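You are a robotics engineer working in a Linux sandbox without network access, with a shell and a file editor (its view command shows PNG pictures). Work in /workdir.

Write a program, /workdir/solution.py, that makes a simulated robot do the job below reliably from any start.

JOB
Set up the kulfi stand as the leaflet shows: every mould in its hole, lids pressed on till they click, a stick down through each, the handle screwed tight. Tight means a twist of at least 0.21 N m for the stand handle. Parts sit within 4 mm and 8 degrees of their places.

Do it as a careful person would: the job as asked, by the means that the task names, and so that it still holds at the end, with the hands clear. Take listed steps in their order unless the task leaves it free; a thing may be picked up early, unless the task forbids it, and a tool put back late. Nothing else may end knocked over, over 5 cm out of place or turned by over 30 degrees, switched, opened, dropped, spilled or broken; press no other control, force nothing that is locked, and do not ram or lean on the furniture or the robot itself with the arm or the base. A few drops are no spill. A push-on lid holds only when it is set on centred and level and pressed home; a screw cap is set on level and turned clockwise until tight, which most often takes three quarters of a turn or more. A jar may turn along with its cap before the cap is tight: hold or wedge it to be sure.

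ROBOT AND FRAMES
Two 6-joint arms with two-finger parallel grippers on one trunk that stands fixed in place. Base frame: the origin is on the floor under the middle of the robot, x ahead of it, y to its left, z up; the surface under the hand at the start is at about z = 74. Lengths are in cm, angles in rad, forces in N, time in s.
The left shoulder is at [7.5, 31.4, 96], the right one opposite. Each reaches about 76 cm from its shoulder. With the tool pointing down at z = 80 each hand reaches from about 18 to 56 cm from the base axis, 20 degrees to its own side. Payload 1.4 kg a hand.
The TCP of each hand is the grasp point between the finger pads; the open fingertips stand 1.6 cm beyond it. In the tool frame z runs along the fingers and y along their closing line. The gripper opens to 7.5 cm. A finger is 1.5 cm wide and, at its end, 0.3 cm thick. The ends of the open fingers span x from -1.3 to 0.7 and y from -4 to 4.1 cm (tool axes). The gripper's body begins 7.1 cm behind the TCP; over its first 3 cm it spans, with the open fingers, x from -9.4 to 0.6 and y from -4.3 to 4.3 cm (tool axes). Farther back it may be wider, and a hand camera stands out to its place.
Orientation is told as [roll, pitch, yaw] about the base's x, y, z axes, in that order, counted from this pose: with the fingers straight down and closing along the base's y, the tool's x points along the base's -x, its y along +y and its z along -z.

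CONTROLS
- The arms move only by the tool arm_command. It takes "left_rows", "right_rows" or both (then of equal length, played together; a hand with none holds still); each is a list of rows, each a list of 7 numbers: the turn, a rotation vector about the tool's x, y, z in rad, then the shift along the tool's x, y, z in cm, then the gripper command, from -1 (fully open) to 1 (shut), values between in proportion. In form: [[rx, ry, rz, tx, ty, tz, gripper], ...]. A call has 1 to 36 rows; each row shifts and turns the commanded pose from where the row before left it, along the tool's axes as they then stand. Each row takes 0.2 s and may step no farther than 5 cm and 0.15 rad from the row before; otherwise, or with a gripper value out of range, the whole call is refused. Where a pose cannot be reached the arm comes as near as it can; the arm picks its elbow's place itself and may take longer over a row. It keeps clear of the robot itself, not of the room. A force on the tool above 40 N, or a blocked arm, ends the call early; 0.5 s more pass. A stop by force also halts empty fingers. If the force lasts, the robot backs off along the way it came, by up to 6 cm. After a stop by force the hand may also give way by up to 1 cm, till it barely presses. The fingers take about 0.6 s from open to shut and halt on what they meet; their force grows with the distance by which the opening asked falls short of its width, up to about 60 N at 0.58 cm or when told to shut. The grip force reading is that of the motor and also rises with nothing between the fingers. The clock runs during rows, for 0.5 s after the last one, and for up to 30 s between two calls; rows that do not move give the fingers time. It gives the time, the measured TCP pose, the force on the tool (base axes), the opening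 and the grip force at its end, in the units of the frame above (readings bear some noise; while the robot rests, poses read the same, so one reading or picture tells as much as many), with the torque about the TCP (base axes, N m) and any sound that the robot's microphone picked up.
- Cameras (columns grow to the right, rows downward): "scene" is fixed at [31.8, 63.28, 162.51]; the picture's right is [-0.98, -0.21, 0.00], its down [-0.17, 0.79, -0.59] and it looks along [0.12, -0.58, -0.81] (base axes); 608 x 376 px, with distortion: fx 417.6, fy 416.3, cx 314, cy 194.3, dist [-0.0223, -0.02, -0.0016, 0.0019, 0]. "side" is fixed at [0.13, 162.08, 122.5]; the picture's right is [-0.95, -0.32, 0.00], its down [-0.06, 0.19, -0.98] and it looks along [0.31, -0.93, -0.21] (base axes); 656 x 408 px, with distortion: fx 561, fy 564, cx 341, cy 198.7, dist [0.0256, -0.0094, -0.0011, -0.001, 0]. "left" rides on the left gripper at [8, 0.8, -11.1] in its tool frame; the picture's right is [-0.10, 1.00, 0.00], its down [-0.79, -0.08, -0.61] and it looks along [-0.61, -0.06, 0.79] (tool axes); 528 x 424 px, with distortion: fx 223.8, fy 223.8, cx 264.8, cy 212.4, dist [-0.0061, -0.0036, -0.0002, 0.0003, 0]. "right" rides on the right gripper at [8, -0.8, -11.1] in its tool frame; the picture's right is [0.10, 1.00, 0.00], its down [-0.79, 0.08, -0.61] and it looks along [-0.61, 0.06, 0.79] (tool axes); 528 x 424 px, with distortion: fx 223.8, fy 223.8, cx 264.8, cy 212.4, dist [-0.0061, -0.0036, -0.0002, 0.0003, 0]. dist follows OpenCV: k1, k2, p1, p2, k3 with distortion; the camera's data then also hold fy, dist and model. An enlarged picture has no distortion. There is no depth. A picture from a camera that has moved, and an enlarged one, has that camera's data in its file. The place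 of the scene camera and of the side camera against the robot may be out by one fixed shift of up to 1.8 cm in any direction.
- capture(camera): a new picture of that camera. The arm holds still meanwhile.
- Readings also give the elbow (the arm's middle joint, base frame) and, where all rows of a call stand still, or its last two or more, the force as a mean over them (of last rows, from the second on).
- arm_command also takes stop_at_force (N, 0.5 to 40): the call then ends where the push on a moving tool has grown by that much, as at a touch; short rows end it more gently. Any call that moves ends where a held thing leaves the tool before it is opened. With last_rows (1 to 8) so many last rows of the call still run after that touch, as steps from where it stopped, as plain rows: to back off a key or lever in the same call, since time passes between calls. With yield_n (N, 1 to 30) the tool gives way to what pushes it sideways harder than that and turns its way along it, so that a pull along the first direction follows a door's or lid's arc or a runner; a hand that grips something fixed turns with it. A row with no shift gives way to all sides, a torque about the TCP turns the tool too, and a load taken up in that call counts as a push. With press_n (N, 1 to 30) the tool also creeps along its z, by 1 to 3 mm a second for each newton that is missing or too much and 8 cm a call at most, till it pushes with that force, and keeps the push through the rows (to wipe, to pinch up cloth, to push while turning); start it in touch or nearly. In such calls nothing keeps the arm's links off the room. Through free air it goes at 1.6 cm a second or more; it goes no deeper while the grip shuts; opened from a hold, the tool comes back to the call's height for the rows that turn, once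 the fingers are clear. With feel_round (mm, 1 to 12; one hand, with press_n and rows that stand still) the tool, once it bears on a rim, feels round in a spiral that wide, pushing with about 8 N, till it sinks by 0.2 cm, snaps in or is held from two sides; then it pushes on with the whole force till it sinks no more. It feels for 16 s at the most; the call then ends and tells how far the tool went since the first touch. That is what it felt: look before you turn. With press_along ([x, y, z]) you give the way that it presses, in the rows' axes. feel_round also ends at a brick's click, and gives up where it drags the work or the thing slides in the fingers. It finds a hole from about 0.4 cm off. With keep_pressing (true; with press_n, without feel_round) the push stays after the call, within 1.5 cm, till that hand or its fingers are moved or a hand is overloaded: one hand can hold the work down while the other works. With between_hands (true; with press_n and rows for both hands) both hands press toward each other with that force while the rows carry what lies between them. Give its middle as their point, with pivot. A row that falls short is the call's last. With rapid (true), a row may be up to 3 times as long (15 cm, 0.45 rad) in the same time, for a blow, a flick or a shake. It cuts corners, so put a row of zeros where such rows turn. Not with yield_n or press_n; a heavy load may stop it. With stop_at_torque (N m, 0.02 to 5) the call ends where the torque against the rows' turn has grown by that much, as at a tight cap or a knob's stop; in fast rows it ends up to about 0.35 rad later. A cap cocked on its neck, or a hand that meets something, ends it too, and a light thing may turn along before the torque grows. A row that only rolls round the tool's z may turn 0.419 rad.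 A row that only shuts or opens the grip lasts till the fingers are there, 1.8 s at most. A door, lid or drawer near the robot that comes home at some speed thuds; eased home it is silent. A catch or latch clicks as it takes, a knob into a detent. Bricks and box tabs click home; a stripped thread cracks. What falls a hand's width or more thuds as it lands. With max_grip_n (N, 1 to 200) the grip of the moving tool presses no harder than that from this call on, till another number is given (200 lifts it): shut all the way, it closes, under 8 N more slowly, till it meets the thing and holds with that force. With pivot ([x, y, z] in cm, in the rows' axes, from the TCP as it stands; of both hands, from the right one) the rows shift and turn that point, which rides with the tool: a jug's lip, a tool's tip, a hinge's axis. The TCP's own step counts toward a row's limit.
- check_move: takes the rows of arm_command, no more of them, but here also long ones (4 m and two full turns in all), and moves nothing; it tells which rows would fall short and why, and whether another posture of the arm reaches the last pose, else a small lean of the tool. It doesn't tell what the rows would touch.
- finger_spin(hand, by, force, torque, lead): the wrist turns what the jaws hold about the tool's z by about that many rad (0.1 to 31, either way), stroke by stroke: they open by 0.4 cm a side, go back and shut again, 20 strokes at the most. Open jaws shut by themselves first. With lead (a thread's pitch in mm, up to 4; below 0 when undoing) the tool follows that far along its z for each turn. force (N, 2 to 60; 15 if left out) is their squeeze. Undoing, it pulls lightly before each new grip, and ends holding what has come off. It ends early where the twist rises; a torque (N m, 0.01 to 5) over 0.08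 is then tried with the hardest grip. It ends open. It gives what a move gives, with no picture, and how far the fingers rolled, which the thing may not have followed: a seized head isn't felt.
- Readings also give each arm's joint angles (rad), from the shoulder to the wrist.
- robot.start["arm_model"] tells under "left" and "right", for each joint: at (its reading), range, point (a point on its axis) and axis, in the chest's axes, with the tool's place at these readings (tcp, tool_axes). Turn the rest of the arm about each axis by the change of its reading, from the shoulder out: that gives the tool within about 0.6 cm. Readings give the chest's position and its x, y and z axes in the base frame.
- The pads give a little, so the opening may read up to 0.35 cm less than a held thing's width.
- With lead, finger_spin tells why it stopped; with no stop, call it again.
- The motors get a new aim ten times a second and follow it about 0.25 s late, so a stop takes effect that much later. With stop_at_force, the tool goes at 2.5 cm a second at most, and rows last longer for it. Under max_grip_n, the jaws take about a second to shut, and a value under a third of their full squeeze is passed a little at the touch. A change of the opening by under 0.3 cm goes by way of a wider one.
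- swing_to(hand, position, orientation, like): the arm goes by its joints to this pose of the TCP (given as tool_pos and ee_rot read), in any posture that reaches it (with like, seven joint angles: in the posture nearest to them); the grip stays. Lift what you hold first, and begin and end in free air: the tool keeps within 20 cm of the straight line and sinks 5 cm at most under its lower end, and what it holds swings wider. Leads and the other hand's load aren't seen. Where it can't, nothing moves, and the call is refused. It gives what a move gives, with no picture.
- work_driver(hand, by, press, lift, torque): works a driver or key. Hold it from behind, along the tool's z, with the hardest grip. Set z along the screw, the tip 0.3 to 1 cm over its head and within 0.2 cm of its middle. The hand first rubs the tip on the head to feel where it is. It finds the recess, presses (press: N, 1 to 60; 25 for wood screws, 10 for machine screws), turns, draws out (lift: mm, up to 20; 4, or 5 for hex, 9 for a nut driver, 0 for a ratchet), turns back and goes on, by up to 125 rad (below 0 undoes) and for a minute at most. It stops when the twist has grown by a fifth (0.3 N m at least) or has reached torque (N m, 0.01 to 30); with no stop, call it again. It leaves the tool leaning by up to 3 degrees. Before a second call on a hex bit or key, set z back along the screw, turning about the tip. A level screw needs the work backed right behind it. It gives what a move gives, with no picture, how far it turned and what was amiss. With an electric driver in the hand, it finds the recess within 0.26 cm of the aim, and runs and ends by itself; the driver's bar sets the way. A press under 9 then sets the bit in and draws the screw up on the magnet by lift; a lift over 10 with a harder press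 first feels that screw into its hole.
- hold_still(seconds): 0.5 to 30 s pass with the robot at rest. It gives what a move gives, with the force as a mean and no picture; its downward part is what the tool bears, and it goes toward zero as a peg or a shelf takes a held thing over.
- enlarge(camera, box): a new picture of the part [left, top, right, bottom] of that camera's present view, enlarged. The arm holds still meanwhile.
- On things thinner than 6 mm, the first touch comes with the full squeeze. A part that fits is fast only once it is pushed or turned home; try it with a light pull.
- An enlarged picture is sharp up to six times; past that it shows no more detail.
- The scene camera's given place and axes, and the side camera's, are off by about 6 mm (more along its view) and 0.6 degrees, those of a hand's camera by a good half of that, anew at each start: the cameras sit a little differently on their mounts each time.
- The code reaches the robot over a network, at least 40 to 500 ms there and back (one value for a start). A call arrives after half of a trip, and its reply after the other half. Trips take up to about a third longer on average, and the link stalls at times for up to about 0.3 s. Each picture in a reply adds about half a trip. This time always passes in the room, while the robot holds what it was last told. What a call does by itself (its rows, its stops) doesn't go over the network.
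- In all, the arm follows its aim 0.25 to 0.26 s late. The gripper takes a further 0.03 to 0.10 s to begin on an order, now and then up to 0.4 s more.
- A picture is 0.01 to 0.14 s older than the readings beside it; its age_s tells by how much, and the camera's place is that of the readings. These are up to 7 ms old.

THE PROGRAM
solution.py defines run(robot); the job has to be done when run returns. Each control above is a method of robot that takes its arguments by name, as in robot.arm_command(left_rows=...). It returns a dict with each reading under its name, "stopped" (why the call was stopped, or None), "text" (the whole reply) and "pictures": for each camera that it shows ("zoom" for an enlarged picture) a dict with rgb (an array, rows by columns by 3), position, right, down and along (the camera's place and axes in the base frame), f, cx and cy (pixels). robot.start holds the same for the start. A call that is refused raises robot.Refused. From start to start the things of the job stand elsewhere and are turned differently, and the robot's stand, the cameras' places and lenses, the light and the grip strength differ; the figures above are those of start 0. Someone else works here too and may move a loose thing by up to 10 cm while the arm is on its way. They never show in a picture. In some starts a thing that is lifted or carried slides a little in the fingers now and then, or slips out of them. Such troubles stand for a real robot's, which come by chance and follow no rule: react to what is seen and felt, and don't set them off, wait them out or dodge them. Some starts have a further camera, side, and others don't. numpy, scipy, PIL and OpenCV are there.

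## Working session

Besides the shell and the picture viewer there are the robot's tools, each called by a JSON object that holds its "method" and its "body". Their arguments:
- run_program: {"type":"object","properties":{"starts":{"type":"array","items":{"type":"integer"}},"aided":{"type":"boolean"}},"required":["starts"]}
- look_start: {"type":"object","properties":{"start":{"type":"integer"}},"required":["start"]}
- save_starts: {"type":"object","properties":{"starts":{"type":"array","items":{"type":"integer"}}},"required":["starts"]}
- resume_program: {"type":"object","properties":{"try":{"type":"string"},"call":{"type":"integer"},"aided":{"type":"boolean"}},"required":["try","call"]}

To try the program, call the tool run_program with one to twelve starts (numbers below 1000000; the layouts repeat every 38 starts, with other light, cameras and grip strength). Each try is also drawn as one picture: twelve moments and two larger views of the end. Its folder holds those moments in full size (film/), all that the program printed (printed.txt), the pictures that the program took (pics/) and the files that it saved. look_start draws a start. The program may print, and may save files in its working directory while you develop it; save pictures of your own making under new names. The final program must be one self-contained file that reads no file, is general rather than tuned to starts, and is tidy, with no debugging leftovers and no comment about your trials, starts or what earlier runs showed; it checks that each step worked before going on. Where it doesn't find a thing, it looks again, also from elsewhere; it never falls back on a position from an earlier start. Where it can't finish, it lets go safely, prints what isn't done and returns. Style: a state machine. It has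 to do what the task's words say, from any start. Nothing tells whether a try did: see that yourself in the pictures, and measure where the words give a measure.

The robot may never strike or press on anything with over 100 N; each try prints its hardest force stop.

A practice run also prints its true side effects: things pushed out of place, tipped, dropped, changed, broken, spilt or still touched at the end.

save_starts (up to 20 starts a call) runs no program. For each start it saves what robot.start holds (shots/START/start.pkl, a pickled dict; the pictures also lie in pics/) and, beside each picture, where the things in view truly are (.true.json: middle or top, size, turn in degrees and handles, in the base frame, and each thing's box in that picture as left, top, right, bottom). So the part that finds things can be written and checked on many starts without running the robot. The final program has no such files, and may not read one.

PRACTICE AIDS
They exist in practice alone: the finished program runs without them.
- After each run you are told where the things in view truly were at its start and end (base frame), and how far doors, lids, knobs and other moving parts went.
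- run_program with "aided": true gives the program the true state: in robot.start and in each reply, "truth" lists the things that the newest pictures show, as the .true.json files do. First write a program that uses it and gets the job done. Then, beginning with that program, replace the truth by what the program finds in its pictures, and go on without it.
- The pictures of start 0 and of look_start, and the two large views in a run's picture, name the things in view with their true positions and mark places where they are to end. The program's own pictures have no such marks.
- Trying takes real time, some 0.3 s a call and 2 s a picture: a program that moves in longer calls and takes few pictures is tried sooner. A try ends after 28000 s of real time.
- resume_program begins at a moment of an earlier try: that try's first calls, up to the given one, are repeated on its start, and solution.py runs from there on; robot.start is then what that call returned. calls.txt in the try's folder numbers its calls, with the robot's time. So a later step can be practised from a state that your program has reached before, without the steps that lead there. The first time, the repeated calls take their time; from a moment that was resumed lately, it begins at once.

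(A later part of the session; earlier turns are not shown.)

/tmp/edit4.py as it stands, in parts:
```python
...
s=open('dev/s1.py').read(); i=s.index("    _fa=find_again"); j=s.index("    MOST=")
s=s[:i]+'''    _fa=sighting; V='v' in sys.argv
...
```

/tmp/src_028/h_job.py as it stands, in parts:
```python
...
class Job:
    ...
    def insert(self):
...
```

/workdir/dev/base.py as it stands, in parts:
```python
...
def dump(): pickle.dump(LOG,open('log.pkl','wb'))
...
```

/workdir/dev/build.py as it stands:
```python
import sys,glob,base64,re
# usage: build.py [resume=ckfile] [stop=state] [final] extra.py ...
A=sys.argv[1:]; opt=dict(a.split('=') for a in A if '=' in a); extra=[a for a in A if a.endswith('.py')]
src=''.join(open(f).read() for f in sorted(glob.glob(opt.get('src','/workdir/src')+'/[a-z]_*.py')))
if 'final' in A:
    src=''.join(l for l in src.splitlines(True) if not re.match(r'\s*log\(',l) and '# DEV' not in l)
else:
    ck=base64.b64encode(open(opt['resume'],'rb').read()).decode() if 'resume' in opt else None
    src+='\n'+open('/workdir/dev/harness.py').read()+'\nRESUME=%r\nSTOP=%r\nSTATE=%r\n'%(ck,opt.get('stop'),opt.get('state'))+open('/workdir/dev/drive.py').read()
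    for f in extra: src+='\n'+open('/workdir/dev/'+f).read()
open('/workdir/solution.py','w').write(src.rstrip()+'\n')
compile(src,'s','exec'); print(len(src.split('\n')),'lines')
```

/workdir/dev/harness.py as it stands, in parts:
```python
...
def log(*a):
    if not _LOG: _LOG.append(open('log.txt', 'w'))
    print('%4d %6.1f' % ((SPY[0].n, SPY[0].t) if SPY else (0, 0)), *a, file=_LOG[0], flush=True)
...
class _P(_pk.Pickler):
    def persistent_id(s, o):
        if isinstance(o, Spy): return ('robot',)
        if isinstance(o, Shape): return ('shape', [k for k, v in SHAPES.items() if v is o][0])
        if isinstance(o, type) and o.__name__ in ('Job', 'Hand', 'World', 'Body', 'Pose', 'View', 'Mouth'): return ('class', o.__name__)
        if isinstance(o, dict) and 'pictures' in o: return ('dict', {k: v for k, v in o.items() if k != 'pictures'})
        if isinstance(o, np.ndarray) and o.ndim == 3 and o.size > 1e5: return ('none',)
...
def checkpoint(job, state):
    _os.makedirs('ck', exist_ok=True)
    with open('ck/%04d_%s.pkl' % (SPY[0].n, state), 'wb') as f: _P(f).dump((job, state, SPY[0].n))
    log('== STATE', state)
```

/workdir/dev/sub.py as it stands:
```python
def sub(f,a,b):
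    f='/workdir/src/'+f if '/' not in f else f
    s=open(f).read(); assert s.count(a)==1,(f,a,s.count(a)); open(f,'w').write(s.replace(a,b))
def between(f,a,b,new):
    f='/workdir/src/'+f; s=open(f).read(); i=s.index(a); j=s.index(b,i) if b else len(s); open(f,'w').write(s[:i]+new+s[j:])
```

```bash
cd /workdir; cat src/g_moves.py; cat dev/drive.py
```

```text
# ---------------------------------------------------------------- handling

# For a standing part: the height of the fingertips, its width there, the openings before and after, the squeeze, the lift.
Grasp = namedtuple("Grasp", "height width opening release force lift")
GRASPS = {
    "stand": Grasp(5.9, 0.8, 3.0, 3.0, 40, 3.6),
    "plate": Grasp(0.62, 2.4, 4.6, 4.6, 40, 3.0),
    "mould": Grasp(6.7, 4.4, 6.2, 5.6, 20, 2.0),
    "lid": Grasp(0.4, 5.0, 6.4, 5.8, 30, 2.0),
    "stick": Grasp(10.6, 0.55, 2.4, 2.4, 20, 3.8),
    "handle": Grasp(7.3, 2.9, 5.0, 5.0, 40, 3.2),
}
# For a fallen part: places along its axis where it may be held, the best first, with its width there.
STATIONS = {
    "stand": [(6.2, 0.8)],
    "plate": [(1.25, 2.4)],
    "mould": [(7.7, 4.4), (2.0, 3.3)],
    "lid": [(1.3, 5.0)],
    "stick": [(9.0, 0.55), (12.0, 0.55)],
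    "handle": [(8.5, 2.9), (5.2, 0.96), (3.4, 0.96)],
}


class Hold(namedtuple("Hold", "kind station ease roll lean flip")):
    """Fingers astride a fallen part: rolled round its axis from straight above, and at the angle lean to that axis.

    With less ease they open less and reach less far round it.
    """

    @property
    def grasp(self):
        height, width = STATIONS[self.kind][self.station]
        return GRASPS[self.kind]._replace(height=height, width=width, opening=width + 0.4 + 1.2 * self.ease, release=width + 1.4)

    @property
    def rights(self):
        """Whether the arm can bring the part upright in this hold."""
        return not self.station and self.lean < np.radians(73) and not (self.flip and self.kind == "stick")

    @property
    def serves(self):
        """Whether the part can go to its place in this hold."""
        return self.rights and not self.flip and (self.kind == "stick" or self.lean < np.radians(50))

    def frame(self, pose):
        R = pose.R @ turn_by(UP * (bearing(-UP @ pose.R) + self.roll)) @ turn_by([0, -self.lean, 0])
        R = R @ TOOL_DOWN @ turn_by(UP * self.flip)
        height, width = STATIONS[self.kind][self.station]
        return Pose(pose.carry(UP * height) + min(0.9 * self.ease, 0.28 * width) * R[:, 2], R)


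def hand_points(hand, opening):
    """Points on the outside and the lower edges of both fingers, the palm and the camera, in the hand's frame."""
    depth, across, side, outward = grid(np.arange(0, 8.5, 0.6), np.linspace(0, 1, 9), [-1, 1], [0, 0.5, 1]).T
    x = (0.6 + 0.09 * depth) * (1 - across) - (0.5 + 1.08 * depth) * across
    y = side * (opening / 2 + outward * np.interp(depth, [0, 3, 8.2], [0.25, 0.68, 2.7]))
    palm = grid(np.arange(-9.4, 1.0, 0.8), np.arange(-4.5, 5.0, 0.9), [-8.2])
    wrist = grid([-9.4, 1.2], np.arange(-4.5, 5.0, 1.5), np.arange(-20, -9, 1.5))
    camera = hand.tips.inverse().carry(grid(*[np.linspace(-2.6, 2.6, 5)] * 2, [-3.0, 0.3]))
    return np.r_[np.c_[x, y, -depth][(outward == 1) | (across % 1 == 0)], palm, wrist, camera]


def room_for(world, points, ignore):
    """How much room these points have; the fingertips may just touch what the things stand on."""
    return min(world.clearance(points, ignore), (points[:, 2] - world.floor_at(points)).min() + 0.5)


def roomiest(world, hand, options, opening, ignore, lift):
    """Of these pairs of a cost and a frame, the frame with most room that is in reach also when lifted; or None."""
    points = hand_points(hand, opening)
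    rooms = [room_for(world, frame.carry(points), ignore) for _, frame in options]
    rated = [(cost - min(room, 1.0), frame) for (cost, frame), room in zip(options, rooms) if room > -0.2]
    for spare, (cost, frame) in product((0.1, 0.03), sorted(rated, key=lambda option: option[0])):
        if hand.reaches(frame, frame.moved(UP * lift), spare=spare):
            log('   stance', spare, round(cost, 2), hand.joints(frame), round(room_for(world, frame.carry(points), ignore), 2))
            return frame
    return None


def pitches_for(hand, *points):
    """The least leans at which the fingers reach all these points."""
    pitches = [pitch for pitch in np.radians(np.arange(14, 48, 3))
               if hand.reaches(*(hand.stance(point + unit(flat(point - hand.foot)), pitch) for point in points))]
    return pitches[:7:2]


def skyline(world, hand, way):
    """How high the fingertips must be in these frames to pass, even with a load that has slid down in them."""
    corners = np.concatenate([body.pose.carry(solid) for body in world.bodies if body is not hand.load
                              for solid in body.shape.solids] + [np.zeros((1, 3))])
    outline, heights = hand_points(hand, max(hand.width, hand.opening))[::3], []
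    for frame in way:
        points = np.r_[outline @ frame.R.T, drum(0, 0, 6.0)]
        if hand.load:
            pose, top, radius = Pose(R=frame.R) @ hand.load.in_hand, hand.load.shape.top, TRAITS[hand.load.kind].radius
            slide = top - 0.5 - hand.load.in_hand.inverse().p[2]
            points = np.r_[points, pose.carry(np.r_[drum(-slide, top, radius), drum(-slide, top, radius / 2)])]
        near = cdist(points[:, :2] + frame.p[:2], corners[:, :2]) < 2.9
        tops = np.where(near, np.maximum(corners[:, 2], TABLE + TRAY_HEIGHT), TABLE + TRAY_HEIGHT).max(1)
        heights.append((tops - points[:, 2]).max() + 1.5)
    return np.array(heights)


def travel(world, hand, frame):
    """Goes to the frame by the arm's joints, in an arch over all that stands between."""
    hand.lead = np.zeros(6)
    way = [hand.frame(q) for q in np.linspace(hand.q, hand.joints(hand.within_reach(frame)), 25)]
    levels = np.maximum(skyline(world, hand, way), [other.p[2] for other in way])
    corners, stride = [0], int(np.clip(9 / np.abs(hand.joints(way[-1]) - hand.q).max(), 3, 24))
    while corners[-1] < len(way) - 1:
        ahead = np.arange(1, len(way) - corners[-1])
        slopes = (levels[corners[-1] + ahead] - levels[corners[-1]]) / ahead + 1e-6 * ahead
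        reach = min(1 + np.argmax(slopes), stride)
        levels[corners[-1] + reach] = levels[corners[-1]] + reach * slopes.max()
        corners.append(corners[-1] + reach)
    frames = [Pose(at_height(way[i].p, levels[i]), way[i].R) for i in corners]
    frames = frames[int(levels[0] < way[0].p[2] + 0.1):] + [frame] * int(levels[-1] > frame.p[2] + 0.1)
    steps = [2.0 if other is frame else 3.5 for other in frames]
    hand.go(*map(hand.within_reach, frames), rest=2, step=steps, turn=0.14)


def look_from(world, hand, point, back, height, pitch, asides):
    """Puts the open hand where its camera sees this point, from the first side that it reaches."""
    hand.opening = OPEN
    for aside in np.radians(asides):
        azimuth = bearing(point - hand.foot) + aside
        place = at_height(point - back * heading(azimuth), height)
        frame = hand.stance(place, np.radians(pitch), azimuth - bearing(place - hand.foot))
        if hand.reaches(frame):
            travel(world, hand, frame)
            return True
    return False


def park(world, hand):
    hand.opening = 0.0 if hand.load else OPEN
    travel(world, hand, hand.stance(hand.foot * [0, 1.1, 0] + [26, 0, 100], np.radians(24)))


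def frame_for(hand, R, place, axis=UP):
    """The hand's frame, near orientation R, that has its load's foot at this place and its axis this way."""
    R = turn_onto(R @ hand.load.in_hand.axis, axis) @ R
    return Pose(place - R @ hand.load.in_hand.p, R)


def both_ways(kind, pose):
    """The poses that a part may be taken to have: a stick's ends are alike."""
    return [pose] + [pose @ Pose(UP * STICK_TOP, TOOL_DOWN)] * (kind == "stick")


def gets_at(world, hand, part, pose, hold):
    """Whether the hand has room and reach to take the part in this hold, if the part has this pose."""
    frame = hold.frame(pose)
    points, shut = (frame.carry(hand_points(hand, gap)) for gap in (hold.grasp.opening, hold.grasp.width + 0.6))
    way = [points - back * frame.axis + rise * UP for back, rise in ((0, 0), (2, 0), (4, 0), (4, 4))]
    return (Body(part.kind, pose).clearance(shut) > 0.1 and room_for(world, points, [part]) > 0.2
            and hand.reaches(frame, frame.moved(-4 * frame.axis), frame.moved(UP * 5))
            and world.clearance(np.concatenate(way), [part]) > 0.9 * hold.ease - 0.3)


def best_hold(world, part):
    """The hand, the part's pose and the hold with which a fallen part is best taken up; None if no hand gets at it."""
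    leans = [15, 30, 45] + [55, 62, 70, 80, 90, 105, 120] * (part.kind in SLOPES)
    options = []
    for pose, station, ease, angles in product(both_ways(part.kind, part.pose), range(len(STATIONS[part.kind])), (1.0, 0.5),
                                               np.radians(grid(range(0, 360, 10), leans, [0, 180]))):
        hold = Hold(part.kind, station, ease, *angles)
        frame = hold.frame(pose)
        cost = 2 * abs(frame.R[2, 1]) + 1.5 * frame.axis[2] - 2 * hold.rights - hold.serves + 0.15 * hold.flip
        options += [(cost + 0.5 * station - 6 * ease + 0.02 * length(frame.p - hand.foot), hand, pose, hold)
                    for hand in world.hands if frame.axis[2] < -0.65 and frame.p[1] * np.sign(hand.foot[1]) > -18]
    return next((option[1:] for option in sorted(options, key=lambda option: option[0])
                 if gets_at(world, option[1], part, *option[2:])), None)


def way_out(world, part):
    """The shift that takes a part out from under the rim of the mounted plate."""
    spine = part.point(np.linspace(0, part.shape.top, 9)[:, None])
    for plate in (body for body in world.of_kind("plate") if body.mouth):
        offsets = flat(spine - plate.p)[spine[:, 2] < plate.p[2]]
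        nearest = min(offsets, key=length, default=np.zeros(3))
        if length(flat(spine[4] - plate.p)) > RIM_RADIUS - 1:
            return unit(nearest) * np.clip(RIM_RADIUS + TRAITS[part.kind].radius + 0.4 - length(nearest), 0, 4)
    return np.zeros(3)


def berths(world, hand, upright):
    """Free poses for the load, each with the hand's frame there, the best first; lying, its head should point away."""
    load, options, R = hand.load, [], hand.frame().R
    for spot in grid(np.arange(34, 55, 3.0), np.sign(hand.foot[1]) * np.arange(-7, 42, 3.0), [0.0]):
        spot[2] = world.floor_at(spot)
        space = min(world.clearance(spot + UP * grid([0.5, 4.0]), [load]) - TRAITS[load.kind].radius, 6.0)
        for turn in np.radians(np.arange(-105, 106, 21)) if spot[2] < TABLE + 2 and space > 1.0 else ():
            pose, near = Pose(spot), hand.stance(spot, 0.0, turn).R
            cost = 0.5 * abs(turn) + 0.02 * length(spot - load.p)
            if not upright:
                yaw = turn_by(UP * (bearing(near[:, 1]) - bearing(R[:, 1])))
                pose, near = Pose(spot, turn_by(UP * bearing(yaw @ load.pose.axis))) @ lying(load.kind, 0.5), yaw @ R
                cost = 0.05 * length(spot - hand.foot) - max(
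                    way.axis @ unit(flat(spot - hand.foot)) for way in both_ways(load.kind, pose))
            options.append((cost - 0.15 * space, pose, near))
    points = hand_points(hand, hand.grasp.release)
    for _, pose, near in sorted(options, key=lambda option: option[0]):
        frame, outline = frame_for(hand, near, pose.p, pose.axis), Body(load.kind, pose).box(0.8)
        there = frame.carry(points)
        if not np.ptp(world.floor_at(outline)) and outline[:, 0].min() > NEAR_EDGE and room_for(world, there, [load]) > 0.2 \
                and world.clearance(np.r_[there, outline], [load]) > 0.8 and hand.reaches(frame, frame.moved(UP * 6)):
            yield pose, frame


def berth(world, hand, upright):
    """Where to set the load down: upright if that is asked and may be, else lying, if possible so that it can be righted."""
    load = hand.load
    standing = berths(world, hand, True) if upright and load.kind != "stick" else []
    lying_down = list(islice(berths(world, hand, False), 40)) if load.kind in SLOPES else []
    handy = (option for option in lying_down if any(
        gets_at(world, hand, load, pose, Hold(load.kind, 0, 1.0, 0.0, np.radians(lean), 0.0))
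        for pose, lean in product(both_ways(load.kind, option[0]), (55, 62, 70))))
    for option in chain(standing, handy, lying_down):
        return option
    raise Trouble(f"there is no room to set the {load.kind} down")


def take_hold(world, hand, body):
    """Shuts the fingers on the body and notes how it sits in them."""
    grasp = hand.grasp
    hand.grip(0.0, grasp.force)
    log('   grip', body.kind, hand.width, hand.reply[hand.side + '_grip_force'])
    if abs(hand.width - grasp.width + 0.1) > min(0.42, grasp.width / 2):
        hand.grip(grasp.opening)
        raise Trouble(f"the fingers did not close on the {body.kind} as they should")
    in_hand = hand.frame().inverse() @ body.pose
    body.in_hand = in_hand.moved([0, -in_hand.carry(UP * grasp.height)[1], 0])
    body.holder, hand.load, hand.held_width = hand, body, hand.width
    hand.read(hand.reading)
    world.forget(body.slot, [0.02] * 3 + [0.002, 0.002, 0.05])
    world.loosen([body], shift=0.12, rise=0.1, lean=0.025, pivot=hand.frame().p)


def let_go(world, hand, pose):
    """Opens the fingers and draws them clear of the load, which should come to rest at this pose."""
    body = hand.load
    body.holder = body.in_hand = hand.load = None
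    hand.grip(hand.grasp.release)
    body.pose = pose
    world.forget(body.slot, doubt_of(body.kind, 0.15))
    if body.kind in ("stand", "plate"):
        hand.lead = np.zeros(6)
    withdraw(hand, max(body.box()[:, 2].max() - hand.frame().p[2], 0.0) + 2.5)


def put_down(world, hand, R, pose):
    """Lowers the load gently to this pose, with the hand near orientation R, and lets it go."""
    frame = frame_for(hand, R, pose.p, pose.axis)
    hand.lower(frame, 0.3, 0.6)
    hand.go(frame.moved(-UP * 0.2), step=0.3, rest=1)
    let_go(world, hand, Pose(at_height(hand.load.p, pose.p[2]), pose.R))


def withdraw(hand, height):
    hand.go(hand.within_reach(hand.frame().moved(UP * height)), step=1.5, rest=1)


def slides(load, leeway):
    """Guesses of how a load sits in the fingers: nearly as it did, far from that, or slid down in them."""
    hold = load.shape.top - load.in_hand.inverse().p[2]
    return [Guess(leeway, leeway, 0.2 * leeway), Guess(0.6, 0.6, 0.12)] + [
        Guess(0.25, 0.35, 0.05, slide) for slide in np.arange(0.8, hold + 0.3, 0.8)]
def run(robot):
    import traceback, io, base64
    robot = Spy(robot); SPY.append(robot)
    if RESUME:
        job, state, robot.n = _U(io.BytesIO(base64.b64decode(RESUME))).load(); state = STATE or state
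    else:
        job, state = Job(robot), 'survey'
    try:
        while state != 'done' and state != STOP:
            checkpoint(job, state)
            state = job.step(state) if hasattr(job, 'step') else getattr(job, state)()
        checkpoint(job, state)
    except Exception:
        log(traceback.format_exc()); print(traceback.format_exc()[-600:])
```

```bash
cd /workdir; cat src/h_job.py
```

```text
# ---------------------------------------------------------------- the job

# In the leaflet's order: the part that has the mouths, where they are, how deep the part goes, how true the aim must be.
Fit = namedtuple("Fit", "base mouths depth within")
FITS = {
    "plate": Fit("stand", [UP * STUD_TOP], STUD_TOP - COLLAR_TOP, 0.06),
    "mould": Fit("plate", HOLES + UP * PLATE_TOP, COLLAR_TOP + PLATE_TOP - DISH_FLOOR, 0.2),
    "lid": Fit("mould", [UP * MOULD_TOP], LID_SEAT, 0.1),
    "stick": Fit("lid", [UP * LID_TOP], MOULD_TOP - LID_SEAT + LID_TOP - MOULD_FLOOR, 0.1),
    "handle": Fit("stand", [UP * STUD_TOP], THREAD_START, 0.06),
}
PATIENCE = 8
SEARCH_PLACES = grid([35.0, 52.0], [-30.0, -12.0, 6.0, 24.0, 42.0], [TABLE])
WOUND_BACK, MOST_STROKES = 1.8, 22
TWIST_AIM, TWIST_ENOUGH = 0.45, 0.32


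class Mouth(namedtuple("Mouth", "kind base number")):
    """Where a part of this kind enters its base."""

    @property
    def p(self):
        return self.base.pose.carry(FITS[self.kind].mouths[self.number])

    @property
    def seat(self):
        return self.p - UP * FITS[self.kind].depth

    def miss(self, part):
        """How far to the side the part's axis passes."""
        return length(part.pose.local(self.p)[:2])

    def holds(self, part, level=None):
        return self.miss(part) < 0.35 and abs(part.p[2] - (level or self.seat[2])) < 0.35 and part.pose.tilt < 0.13


class Job:
    """The state machine: each state does one step, checks it and names the next."""

    def __init__(self, robot):
        self.left, self.right = Hand(robot, "left"), Hand(robot, "right")
        self.left.partner, self.right.partner = self.right, self.left
        self.world = World([self.right, self.left])
        self.refusal = robot.Refused
        self.stand = self.watcher = None
        self.part = self.mouth = self.hand = None
        self.hold = self.frame = None
        self.failures = self.surveys = self.strokes = 0
        self.twist = 0.0

    def step(self, state):
        try:
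            return getattr(self, state)()
        except (Trouble, self.refusal) as trouble:
            print(f"{state}: {trouble}")
            log('TROUBLE', state, trouble)
            self.failures += 1
            self.left.lead, self.right.lead = np.zeros((2, 6))
            if isinstance(trouble, Slip):
                self.part.holder = self.part.in_hand = self.hand.load = None
            if state == "inspect" and not isinstance(trouble, StandMoved):
                self.part.mouth = None
            if self.failures > PATIENCE:
                return {"give_up": "clear_off", "clear_off": "report"}.get(state, "give_up")
            return "find_stand" if isinstance(trouble, StandMoved) else "recover"

    # -- what is where

    def assembly(self):
        return [self.stand] + [body for body in self.world.bodies if body.mouth]

    def free_mouths(self, kind):
        taken = [body.mouth for body in self.assembly()]
        mouths = [Mouth(kind, base, number) for base in self.assembly() if base.kind == FITS[kind].base
                  for number in range(len(FITS[kind].mouths))]
        return [mouth for mouth in mouths if mouth not in taken]

    def due(self):
        """The kind of part that is to be handled next."""
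        return next((kind for kind in FITS if self.free_mouths(kind)), None) if self.stand else "stand"

    def waiting(self, kind):
        return [body for body in self.world.of_kind(kind) if not body.mouth]

    def cruise(self):
        """How high the fingertips must be to bring the present part over the stand."""
        return max(body.point(body.shape.top)[2] for body in self.assembly()) + self.part.shape.top + 1.0

    def depth(self):
        """How deep the load is put in; a stick that is held too low down slides the last stretch by itself."""
        full, hold = FITS[self.part.kind].depth, self.part.in_hand.inverse().p[2]
        return hold - 4.0 if self.part.kind == "stick" and hold < full + 0.5 else full

    def clicked(self):
        return any("snap" in sound or "click" in sound for hand in self.world.hands for sound in hand.sounds)

    def onward(self):
        """The state that takes the present load further."""
        if not self.stand:
            return "set_down_stand"
        return "aim" if self.hold is None or self.hold.serves else "set_down"

    def work_place(self):
        """Between the trays and near their front edge, where both hands reach all holes."""
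        corners = [self.world.one(kind).pose.carry(TRAY_SIZES[kind] * np.array([-1, side, 0]))
                   for kind, side in (("wide tray", 1), ("narrow tray", -1))]
        return np.array([np.clip(min(c[0] for c in corners) + 8.0, 37.0, 40.0), np.mean(corners, 0)[1] - 0.8, TABLE])

    # -- looking

    def watch(self, hand):
        """Puts the idle hand where its camera sees the stand from the side."""
        if self.watcher is not hand:
            asides = np.array([15, 25, 35, 45]) * -np.sign(hand.foot[1])
            if not look_from(self.world, hand, self.stand.p, 22.0, 96.0, 40, asides):
                raise Trouble(f"the {hand.side} hand finds no place to watch from")
            self.watcher = hand

    def look(self, hands, points, pivot, guesses, group=(), least=FAINT):
        """New pictures, in which the present part, and the group of things if given, must show."""
        world = self.world
        views = world.pictures(hands, points)
        before = world.snapshot()
        world.follow(views, self.part, pivot, guesses)
        log('   look', [h.side for h in hands], self.part.kind, '%.2f group %.2f' % (self.part.support, mean_support(group)), ' '.join('%s:%.2f' % (b.kind[:3], b.support) for b in self.world.bodies if b.shown > 8))
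        if group and mean_support(group) < FAIR:
            world.restore(before)
            raise StandMoved("the stand is not where it was")
        if self.part.support < least:
            world.restore(before)
            raise Trouble(f"the {self.part.kind} is not where it should be")

    def look_at_stand(self, mouth, pivot, guesses):
        """Pictures of a mouth from both hands, in which the stand and the present part must show."""
        world, group = self.world, self.assembly()
        world.loosen(group, shift=0.05, spin=0.01)
        if mouth.kind in ("lid", "stick"):
            pile = [body for body in group if length(flat(body.p - mouth.p)) < 2]
            world.loosen(pile, shift=0.03, lean=0.005)
        points = np.r_[mouth.p + drum(-4.0, 1.0, 5.5), self.part.box(0.7)]
        self.look([self.hand, self.hand.partner], points, pivot, guesses, group)

    # -- the steps of the job

    def survey(self):
        self.surveys += 1
        for hand in (self.right, self.left):
            survey(self.world, hand, self.surveys == 1)
        for kind in (*TRAY_SIZES, "stand"):
            if not self.world.of_kind(kind):
                raise Trouble(f"the {kind} does not show")
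        return "choose"

    def choose(self):
        """Picks the next part, its hand and its mouth; a part that has strayed comes first."""
        kind, hands = self.due(), self.world.hands
        if kind is None:
            return "reach_knob"
        if not self.waiting(kind):
            self.part, self.mouth = Body(kind, Pose(self.stand.p)), None
            return "search"
        starts = [self.stand.p] if kind == "stick" else [hand.foot for hand in hands]
        for part in sorted(self.waiting(kind), key=lambda body: (
                body is not self.part and not body.fallen, min(length(flat(body.p - start)) for start in starts))):
            self.part, self.hold = part, None
            if not part.fallen and any(map(self.plan, sorted(hands, key=lambda hand: length(part.p - hand.foot)))):
                return "pick"
            if self.plan_fallen():
                return "pick_fallen"
        raise Trouble(f"no hand gets at a {kind}")

    def mouths_for(self, hand):
        """The free mouths for the present part, the farthest from this hand first."""
        mouths = self.free_mouths(self.part.kind) if self.stand else []
        return sorted(mouths, key=lambda mouth: -length(flat(mouth.p - hand.foot)))

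    def assign(self, hand, grasp):
        self.hand, self.mouth, hand.grasp = hand, next(iter(self.mouths_for(hand)), None), grasp

    def plan(self, hand):
        """Whether this hand gets at the standing part, leaning enough to reach its mouth too."""
        part, grasp = self.part, GRASPS[self.part.kind]
        self.assign(hand, grasp)
        points = [part.point(part.shape.top + grasp.lift + 2.0)]
        if self.mouth:
            points += [at_height(point, self.cruise()) for point in (self.mouth.p, (self.mouth.p + part.p) / 2)]
        options = [(0.4 * abs(turn) + 1.2 * pitch, hand.stance(part.point(grasp.height), pitch, turn))
                   for pitch, turn in product(pitches_for(hand, *points), np.radians(np.arange(-50, 51, 10)))]
        log('choose', part.kind, part.p, hand.side, np.degrees(pitches_for(hand, *points)))
        self.frame = roomiest(self.world, hand, options, grasp.opening, [part], grasp.lift + 2.5)
        return bool(self.frame)

    def plan_fallen(self):
        best = best_hold(self.world, self.part)
        if best:
            hand, self.part.pose, self.hold = best
            self.assign(hand, self.hold.grasp)
            log('choose fallen', self.part.kind, self.part.p, self.part.pose.axis, hand.side, self.hold.station, self.hold.ease, np.degrees(self.hold[3:]))
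        return bool(best)

    def take_up(self, frame_now, back, lift, guesses):
        """Looks at the part from a step back of its hold, which frame_now gives, then takes it there and lifts it."""
        world, hand, part = self.world, self.hand, self.part
        hand.opening, self.left.sounds, self.right.sounds = hand.grasp.opening, [], []
        travel(world, hand, frame_now().moved(back))
        self.look([hand], part.box(1.5), part.point(part.fallen * part.shape.top / 2), guesses, least=FAIR)
        frame, aside = frame_now(), way_out(world, part)
        if hand.settle(frame, via=[frame.moved(back)]) > 0.5:
            raise Trouble(f"the fingers did not get down to the {part.kind}")
        take_hold(world, hand, part)
        hand.go(*[frame.moved(aside + UP * 1.5)] * int(aside.any()), frame.moved(aside + UP * lift), step=1.0)
        return self.onward()

    def pick(self):
        part, grasp = self.part, self.hand.grasp
        if self.stand:
            self.watch(self.hand.partner)
        return self.take_up(lambda: Pose(part.point(grasp.height), self.frame.R), UP * (part.shape.top - grasp.height + 2.0),
                            grasp.lift, [Guess(shift=0.15), Guess(shift=0.7, lean=0.08)])

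    def set_down_stand(self):
        world, hand, stand, place = self.world, self.hand, self.part, self.work_place()
        R = hand.frame().R
        hand.go(frame_for(hand, R, place + UP * GRASPS["stand"].lift), step=2.0, rest=1)
        self.look([hand], stand.box(1.0), hand.frame().p, slides(stand, 0.05))
        hand.lead = np.zeros(6)
        hand.go(frame_for(hand, R, place - UP * 0.1), step=0.4, rest=1)
        let_go(world, hand, stand.upright_at(at_height(stand.p, TABLE)))
        self.look([hand], stand.box(1.0), stand.p, [Guess(shift=0.1), Guess(shift=0.8)], least=FAIR)
        log('stand', stand.p, place)
        self.stand, self.failures = stand, 0
        return "choose"

    def berth_on_stand(self):
        """Picks a mouth that the load can be put in as it is held; gives the hand's orientation for that, or None."""
        hand, depth = self.hand, self.depth()
        for self.mouth in self.mouths_for(hand):
            seat = self.mouth.p - UP * depth
            options = [(0.4 * abs(turn), frame_for(hand, hand.stance(seat, 0.0, turn).R, seat))
                       for turn in np.radians(np.arange(-180, 180, 10))]
            frame = roomiest(self.world, hand, options, hand.grasp.release, [self.part, self.mouth.base], depth + 1.5)
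            if frame:
                return frame.R
        return None

    def aim(self):
        """Brings the load just over its mouth, upright, by what both cameras show."""
        self.watch(self.hand.partner)
        R = self.berth_on_stand()
        if R is None:
            return "set_down"
        hand, part, mouth = self.hand, self.part, self.mouth
        travel(self.world, hand, frame_for(hand, R, mouth.p + UP * (part.shape.top - part.in_hand.inverse().p[2] + 1.0)))
        for look in range(5):
            self.look_at_stand(mouth, hand.frame().p, slides(part, 0.03 if look else 0.15))
            log('   aim', part.kind, part.p - mouth.p, 'tilt %.1f' % np.degrees(part.pose.tilt), 'in hand', part.in_hand.inverse().p)
            self.frame = frame_for(hand, R, mouth.p)
            if look and mouth.miss(part) < 0.45 and part.pose.tilt < 0.03:
                hand.lower(self.frame, 0.25, FITS[part.kind].within)
                return "insert"
            hand.lower(self.frame, 1.1, 0.3)
        raise Trouble(f"the {part.kind} does not come to rest over its place")

    def insert(self):
        hand, part, depth = self.hand, self.part, self.depth()
        stages = [(1.2, 0.35, 0.3)] + [(depth + 0.4, depth - 0.45, max(0.4, depth / 9))] * int(depth > 1.2)
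        for aim, least, step in stages:
            hand.go(self.frame.moved(-UP * aim), step=step, rest=1)
            log('   in', part.kind, round(aim, 2), part.p - self.mouth.p, hand.force)
            if self.mouth.p[2] - part.p[2] < least:
                raise Trouble(f"the {part.kind} has caught on something")
        return "press_home" if part.kind == "lid" else "release"

    def press_home(self):
        hand, q = self.hand, self.hand.q.copy()
        for newtons in (8, 14, 20):
            hand.press(q, newtons)
            log('   press', newtons, self.part.p - self.mouth.p, hand.force)
            if self.clicked():
                hand.press(q, 1.0)
                return "release"
        raise Trouble("the lid does not click")

    def release(self):
        self.part.mouth = self.mouth
        let_go(self.world, self.hand, self.part.upright_at(self.mouth.seat))
        return "inspect"

    def inspect(self):
        """Sees whether the part that was let go sits in its place."""
        part, mouth = self.part, self.mouth
        self.look_at_stand(mouth, mouth.p, [Guess(0.1, 0.1, 0.03), Guess(0.5, 0.5, 0.1)])
        log('seated', part.kind, part.p - mouth.seat, 'miss %.2f tilt %.1f support %.2f' % (mouth.miss(part), np.degrees(part.pose.tilt), part.support))
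        if not mouth.holds(part):
            raise Trouble(f"the {part.kind} does not sit in its place")
        self.mouth, self.failures = None, 0
        return "choose"

    def knob(self):
        """The left hand's frame on the handle's knob, with the wrist wound back for a stroke."""
        return self.left.stance(self.part.point(KNOB_FOOT + 0.2), 0.0, WOUND_BACK)

    def reach_knob(self):
        self.hand, self.part = self.left, self.world.one("handle")
        self.watch(self.right)
        self.hand.grasp, self.hand.opening = GRASPS["handle"], GRASPS["handle"].opening
        travel(self.world, self.hand, self.knob().moved(UP * 3.4))
        return "screw"

    def screw(self):
        """One stroke. The hand pushes down meanwhile, so that the table keeps the stand from turning along."""
        hand, handle, grasp = self.hand, self.part, GRASPS["handle"]
        self.strokes += 1
        if self.strokes > MOST_STROKES:
            return "clear_off"
        self.world.loosen(self.assembly(), shift=0.15, spin=0.04)
        self.look_at_stand(handle.mouth, handle.p, [Guess(0.03, 0.1, 0.006)])
        gap = handle.p[2] - self.world.one("plate").point(HUB_TOP)[2]
        if hand.settle(self.knob()) > 0.5:
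            raise Trouble("the fingers did not get down to the knob")
        hand.grip(0.0, 50)
        if abs(hand.width - grasp.width) > 0.5:
            raise Trouble("the fingers did not close on the knob")
        start, end = hand.q[5], hand.limits[5, 0] + 0.35
        hand.press(hand.q, 15 if self.strokes > 1 else 4)
        reply = hand.roll(start - end, 0.4 if gap > 0.25 else 0.15, stop_at_torque=0.15)
        log('stroke', self.strokes, 'gap %.2f' % gap, hand.q[5].round(2), hand.width, hand.force, hand.torque)
        if reply["stopped"] or hand.torque[2] > 0.2:
            self.twist = self.draw_tight(end - 0.15)
        hand.play([hand.reading], step=0.8)
        hand.grip(grasp.opening)
        if self.twist >= TWIST_ENOUGH:
            withdraw(hand, 5.0)
            return "check"
        hand.roll(hand.q[5] - start, 0.41)
        return "screw"

    def draw_tight(self, end):
        """Turns on in small steps under a hard push, and gives the twist that the thread has borne."""
        hand, twists = self.hand, [0.0]
        hand.press(hand.q, 26)
        while len(twists) < 14 and hand.q[5] > end and twists[-1] < TWIST_AIM:
            hand.roll(0.05, 0.03)
            twists.append(hand.torque[2])
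            log('   tight', hand.q[5].round(3), hand.force, hand.torque)
            if len(twists) > 4 and max(twists) < 0.13:
                break
        return twists[-1]

    def check(self):
        """Looks the finished stand over, with both hands clear of it."""
        world, group = self.world, self.assembly()
        self.watch(self.left)
        world.loosen(group, shift=0.2, spin=0.05)
        world.loosen([self.part], rise=0.1)
        views = world.pictures([self.left, self.right], self.stand.p + drum(0, 17, 9.5))
        world.fit(views)
        if mean_support(group) < SEEN:
            regain(world, views, group, 3.0)
        for part in group[1:]:
            level = world.one("plate").point(HUB_TOP)[2] if part.kind == "handle" else part.mouth.seat[2]
            log('final', part.kind, 'miss %.2f dz %.2f tilt %.1f support %.2f (%d)' % (part.mouth.miss(part), part.p[2] - level, np.degrees(part.pose.tilt), part.support, part.shown))
            if part.shown > 20 and part.support < FAINT or not part.mouth.holds(part, level):
                print(f"not sure that a {part.kind} sits in its place")
        print(f"the stand is set up; the handle bore a twist of {self.twist:.2f} N m")
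        return "done"

    # -- when a step has not worked

    def free_hand(self):
        """Brings the working hand up and clear, and open unless it carries something or has shut on nothing."""
        hand = self.hand
        hand.play([hand.reading], step=0.8)
        if hand.load:
            withdraw(hand, max(self.mouth.p[2] + 2.0 - self.part.p[2], 0.0) if self.mouth else 0.0)
        else:
            hand.grip(max(hand.opening, hand.grasp.release) if hand.width > 0.2 and hand.grasp else hand.opening)
            withdraw(hand, np.clip(TABLE + 21 - hand.frame().p[2], 0.0, 4.0))

    def recover(self):
        """Goes on with a load that is still held; otherwise has the part looked for."""
        hand, part = self.hand, self.part
        if hand:
            self.free_hand()
        if hand and hand.load:
            return self.onward()
        if not self.stand:
            self.world.drop(part)
            return "survey"
        if part.mouth or part is self.stand:
            return "inspect" if self.mouth else "choose"
        return "search"

    def find_stand(self):
        world, hand = self.world, self.hand.partner
        self.free_hand()
        self.watcher = None
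        for aside in np.roll([0, 20, -20], self.failures - 1):
            if look_from(world, hand, self.stand.p, 20.0, 99.0, 25, [aside]):
                if regain(world, world.pictures([hand]), self.assembly(), 12.0):
                    break
        self.watch(hand)
        return "recover"

    def look_round(self, place):
        """Wide and enlarged pictures of a place from several sides, to keep."""
        world, wide, enlarged = self.world, [], []
        self.hand = hand = self.left if place[1] > self.stand.p[1] else self.right
        self.watch(hand.partner)
        for aside in np.array([-35, 0, 35]) + 8 * (self.failures % 3 - 1):
            if look_from(world, hand, place, 14.0, 96.0, 18, aside * np.array([1.0, 0.7, 0.4])):
                hands = [hand] if wide else [hand, hand.partner]
                views = world.pictures(hands) + world.pictures(hands, place + drum(0, 9, 13.0))
                world.loosen(self.assembly(), shift=0.2 * (not wide), spin=0.03 * (not wide))
                world.fit(views)
                wide += map(world.keep, views[:len(hands)])
                enlarged += map(world.keep, views[len(hands):])
        return wide, enlarged

    def search(self):
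        """Looks for a missing part where it was last, then all over the table; it may also have dropped into place."""
        world, lost, kind = self.world, self.part, self.part.kind
        world.drop(lost)
        mouths, best = self.free_mouths(kind), (FAIR, None)
        likely = [lost.upright_at(mouth.seat + UP * rise) for mouth in mouths
                  for rise in np.arange(0.0, min(FITS[kind].depth, 3.0) if mouth == self.mouth else 0.1, 0.7)]
        for place in [at_height(lost.p, TABLE), *sorted(SEARCH_PLACES, key=lambda place: length(place - lost.p))]:
            wide, enlarged = self.look_round(place)
            if not wide:
                continue
            trials = list(hunches(world, wide, kind, place + UP, 13.0))
            if length(place - self.stand.p) < 18:
                trials += hunches(world, wide, kind, at_height(self.stand.p, mouths[0].p[2]), RIM_RADIUS + 2)
            poses = likely + [pose for _, pose in sorted(trials, key=lambda trial: -trial[0])[:12]]
            best = max([best] + [sighting(world, enlarged, kind, pose) for pose in poses], key=lambda seen: seen[0])
            if best[0] > SEEN:
                break
        if not best[1]:
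            raise Trouble(f"a {kind} is nowhere to be seen")
        self.part, self.mouth = world.add(Body(kind, best[1]), [0.15] * 3 + [0.02] * 3), None
        if kind != "lid" or self.clicked():
            self.part.mouth = next((mouth for mouth in mouths if mouth.holds(self.part)), None)
        log('found', kind, '%.2f' % best[0], self.part.point(self.part.shape.top / 2), self.part.pose.axis, 'seated' * bool(self.part.mouth))
        return "choose"

    def pick_fallen(self):
        park(self.world, self.hand.partner)
        self.watcher = None
        return self.take_up(lambda: self.hold.frame(self.part.pose), -4 * self.hold.frame(self.part.pose).axis, 5.0,
                            [Guess(0.15, 0.05, 0.03), Guess(0.7, 0.2, 0.1)])

    def set_down(self):
        """Sets a part that is held askew down in a better way."""
        world, hand, part = self.world, self.hand, self.part
        self.failures += 1
        if self.failures > PATIENCE:
            return "give_up"
        pose, frame = berth(world, hand, self.hold is None or self.hold.rights)
        log('berth', pose.p, pose.axis)
        travel(world, hand, frame.moved(UP * 4.0))
        self.look([hand], part.box(1.0), hand.frame().p, slides(part, 0.15))
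        put_down(world, hand, frame.R, pose)
        return "choose"

    def give_up(self):
        """Sets down a load that could not be placed."""
        world, hand = self.world, self.hand
        if hand:
            self.free_hand()
        if hand and hand.load:
            pose, frame = berth(world, hand, hand.load.kind not in SLOPES or not hand.load.fallen)
            travel(world, hand, frame.moved(UP * 4.0))
            put_down(world, hand, frame.R, pose)
        return "clear_off"

    def clear_off(self):
        self.failures = PATIENCE
        for hand in (self.left, self.right):
            hand.grip(0.0 if hand.load else max(hand.opening, 5.0))
            point, pitch, _ = LOOKOUTS[hand.side][0]
            travel(self.world, hand, hand.stance(point, np.radians(pitch)))
        return "report"

    def report(self):
        left = [f"{TRAITS[kind].count - sum(body.mouth is not None for body in self.world.of_kind(kind))} {kind}"
                for kind in FITS]
        print("not done: the handle is not tight; still to be placed:", ", ".join(left))
        return "done"


def run(robot):
    job, state = Job(robot), "survey"
    while state != "done":
        state = job.step(state)
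```

```bash
cd /workdir; export OMP_NUM_THREADS=1
python - <<'E'
import sys; sys.path.insert(0,'dev')
from sub import sub
sub('dev/harness.py',"o.__name__ in ('Job', 'Hand', 'World', 'Body', 'Pose', 'View', 'Mouth'): return ('class', o.__name__)","globals().get(o.__name__) is o: return ('class', o.__name__)")
sub('dev/harness.py',"""    with open('ck/%04d_%s.pkl' % (SPY[0].n, state), 'wb') as f: _P(f).dump((job, state, SPY[0].n))
""","""    try:
        with open('ck/%04d_%s.pkl' % (SPY[0].n, state), 'wb') as f: _P(f).dump((job, state, SPY[0].n))
    except Exception as e: log('NO CHECKPOINT', repr(e))
""")
E
cat dev/mock.py | head -80; cat dev/s1.py
```

```text
# offline kinematic mock: real survey replay, then a perfect robot and blind vision
import sys,json,os,pickle; sys.path.insert(0,'/workdir/dev')
from replay import *
os.makedirs('/tmp/mock',exist_ok=True); os.chdir('/tmp/mock')
A=sys.argv[1:]; s=int(A[0]); V='v' in A
exec(source('harness.py',*[a for a in A if a.endswith('.py')]))
def log(*a):
    if V and 'settle' not in str(a[0]) and 'look' not in str(a[0]): print('%4d %5.0f'%(M.n,M.t),*a)
class Mock:
    n=0;t=0;pics=0
    class Refused(Exception): pass
    def reply(s,text=''):
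        r={'stopped':None,'text':text,'time':s.t}
        for h in (job.left,job.right):
            p=s.cmd[h.side]; q=np.zeros(7); q[Hand.JOINTS]=h.solve(p,lambda q:h.forward(q)[0])[0]; q[6]=(q[6]+np.pi)%(2*np.pi)-np.pi
            r.update({h.side+'_tool_pos':p.p,h.side+'_ee_rot':Rotation.from_matrix(p.R@TOOL_DOWN.T).as_euler('xyz'),h.side+'_joint angles':q,h.side+'_gripper_width':s.w[h.side],h.side+'_contact_force':[0,0,0],h.side+'_mean force':[0,0,0],h.side+'_ft_torque':[0,0,0.5*(job.strokes>10)],h.side+'_grip_force':0})
        return r
    def arm_command(s,**k):
        s.n+=1; s.t+=0.65
        for side in ('left','right'):
            for row in k.get(side+'_rows',[]):
                assert length(row[3:6])<=5 and length(row[:3])<=0.15 or (length(row[:2])<1e-9 and abs(row[2])<0.419),row
                if job_state[0]!='press_home' and not (job_state[0]=='screw' and row[6]==1 and length(row[3:6])>1e-6): s.cmd[side]=s.cmd[side]@Pose(row[3:6],turn_by(row[:3]))
                s.t+=0.2
                s.w[side]=GRASPS[job.part.kind].width-0.1 if row[6]==1 else (1-row[6])*OPEN/2
        return s.reply('heard: snap' if job_state[0]=='press_home' else '')
    def finger_spin(s,**k): s.n+=1; return s.reply('the twist reached')
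    def capture(s,camera,box=None):
        s.n+=1; s.pics+=1; h=getattr(job,camera); c=s.cmd[camera]@h.mount
        p=dict(s.start['pictures'][camera],position=c.p,right=c.R[:,0],down=c.R[:,1],along=c.R[:,2]); return {'pictures':{camera:p,'zoom':p}}
    enlarge=capture
M=Mock(); robot=Loose(f'/workdir/runs/010_start{s}'); M.start=robot.start
job=Job(robot); cache=f'/tmp/mock/{s}.pkl'
if os.path.exists(cache):
    B,E,T=pickle.load(open(cache,'rb'))
    for k,p,R in B: job.world.add(Body(k,Pose(p,R)),[0.1]*3+[0.01]*3)
    for h,e,t in zip(job.world.hands,E,T): h.errors=e; h.tips=Pose(*t)
else:
    job.survey(); pickle.dump(([(b.kind,b.p,b.pose.R) for b in job.world.bodies],[h.errors for h in job.world.hands],[(h.tips.p,h.tips.R) for h in job.world.hands]),open(cache,'wb'))
def fit(self,views,bodies=None,**k):
    for b in self.bodies: b.support,b.shown=0.9,50
World.fit=World.judge=fit
M.cmd={h.side:h.command for h in (job.left,job.right)}; M.w={'left':7.5,'right':7.5}; job.left.robot=job.right.robot=job.robot=M
SPY.append(M); M.truth=[]
state='choose'; job_state=[state]
while state!='done':
    job_state[0]=state; log("== STATE",state); state=job.step(state)
print(s,'calls',M.n,'pics',M.pics,'time',round(M.t),'due',job.due())
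# replays the looks of the recorded searches: s1.py run [first-looks-only]
import sys,os,glob,io,time; sys.path.insert(0,'/workdir/dev')
from replay import *
os.makedirs('/tmp/s1',exist_ok=True); os.chdir('/tmp/s1')
exec(source('harness.py'))
World.fit=_fit
LINES=[]
def log(*a): LINES.append(' '.join(map(str,a)))
class End(Exception): pass
class Refused(Exception): pass
class Strict:
    class Refused(Exception): pass
    def __init__(s,d): s.C=load_calls(d); s.start=s.C[0][2]; s.n=0; s.t=0
    def nxt(s):
        j=s.n+1
        while j<len(s.C) and s.C[j][0] not in('capture','enlarge'): j+=1
        if j>s.last: raise End
        return j
    def arm_command(s,**k):
        j=s.nxt()-1
        while s.C[j][0] in('capture','enlarge'): j-=1
        return s.C[j][2]
    def capture(s,**k):
        s.n=s.nxt(); return with_rgb(s.C[s.n][2])
    enlarge=capture
def searches(run,most=99):
    d='/workdir/runs/'+run; r=Strict(d); SPY[:]=[r]; cks=sorted(glob.glob(d+'/ck/*.pkl'))
    for i,f in enumerate(cks):
        if not f.endswith('_search.pkl'): continue
        job,state,r.n=_U(open(f,'rb')).load(); r.last=min([int(os.path.basename(g)[:4]) for g in cks if int(os.path.basename(g)[:4])>r.n],default=9999)
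        yield r,job
if __name__=='__main__':
    _fa=sighting; V='v' in sys.argv
    def sighting(world,wide,views,kind,place,*a,**k):
        before=world.snapshot(); LINES.clear(); t=time.time(); S=sorted(_fa(world,wide,views,kind,place,*a,**k),key=lambda s:-s[0]); top=[]
        for sc,p in S:
            if p and all(length(p.carry(SHAPES[kind].middle)-q.carry(SHAPES[kind].middle))>2.5 or p.axis@q.axis<0.8 and not(kind=='stick' and p.axis@q.axis<-0.8) for _,q in top): top.append((sc,p))
        print(run[9:],r.n,kind,place[:2].round(),' | '.join('%.2f %s%s'%(sc,p.carry(SHAPES[kind].middle).round(1),p.axis.round(1)+0) if i<2 else '%.2f'%sc for i,(sc,p) in enumerate(top[:3])),'%.0fs'%(time.time()-t),flush=True)
        if V: print('\n'.join(LINES))
        world.aim(views); cv2.imwrite('%s_%d.jpg'%(run[9:],r.n),np.hstack([overlay(world,v,[Body(kind,top[0][1])] if top else None,2) for v in views])[...,::-1])
        world.restore(before); count[0]+=1
        if count[0]>=MOST: raise End
    MOST=int(os.environ.get('MOST',1)); ONLY=os.environ.get('KIND')
    for run in [a for a in sys.argv[1:] if a!='v']:
        seen=set()
        for r,job in searches(run):
            if ONLY and job.part.kind!=ONLY or (job.part.kind in seen and not os.environ.get('ALL')): continue
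            count=[0]; seen.add(job.part.kind)
            try: job.search()
            except (End,Trouble): pass
```

```bash
cd /workdir; export OMP_NUM_THREADS=1
sed -e 's/job_state\[0\]=state; log("== STATE",state); state=job.step(state)/job_state[0]=state; state=job.step(state); job.hold=Hold("mould",0,1.,0.,.5,0.); import io; b=io.BytesIO(); rb=job.robot; job.robot=job.left.robot=job.right.robot=job.refusal=None; _P(b).dump((job,state,1)); b.seek(0); j=_U(b).load()[0]; print(len(b.getvalue()), j.hold, j.hand.grasp); break/' dev/mock.py > /tmp/mock2.py; python /tmp/mock2.py 0; python dev/build.py drop.py
```

```text
307031 Hold(kind='mould', station=0, ease=1.0, roll=0.0, lean=0.5, flip=0.0) Grasp(height=5.9, width=0.8, opening=3.0, release=3.0, force=40, lift=3.6)
0 calls 0 pics 0 time 0 due stand
1986 lines
```

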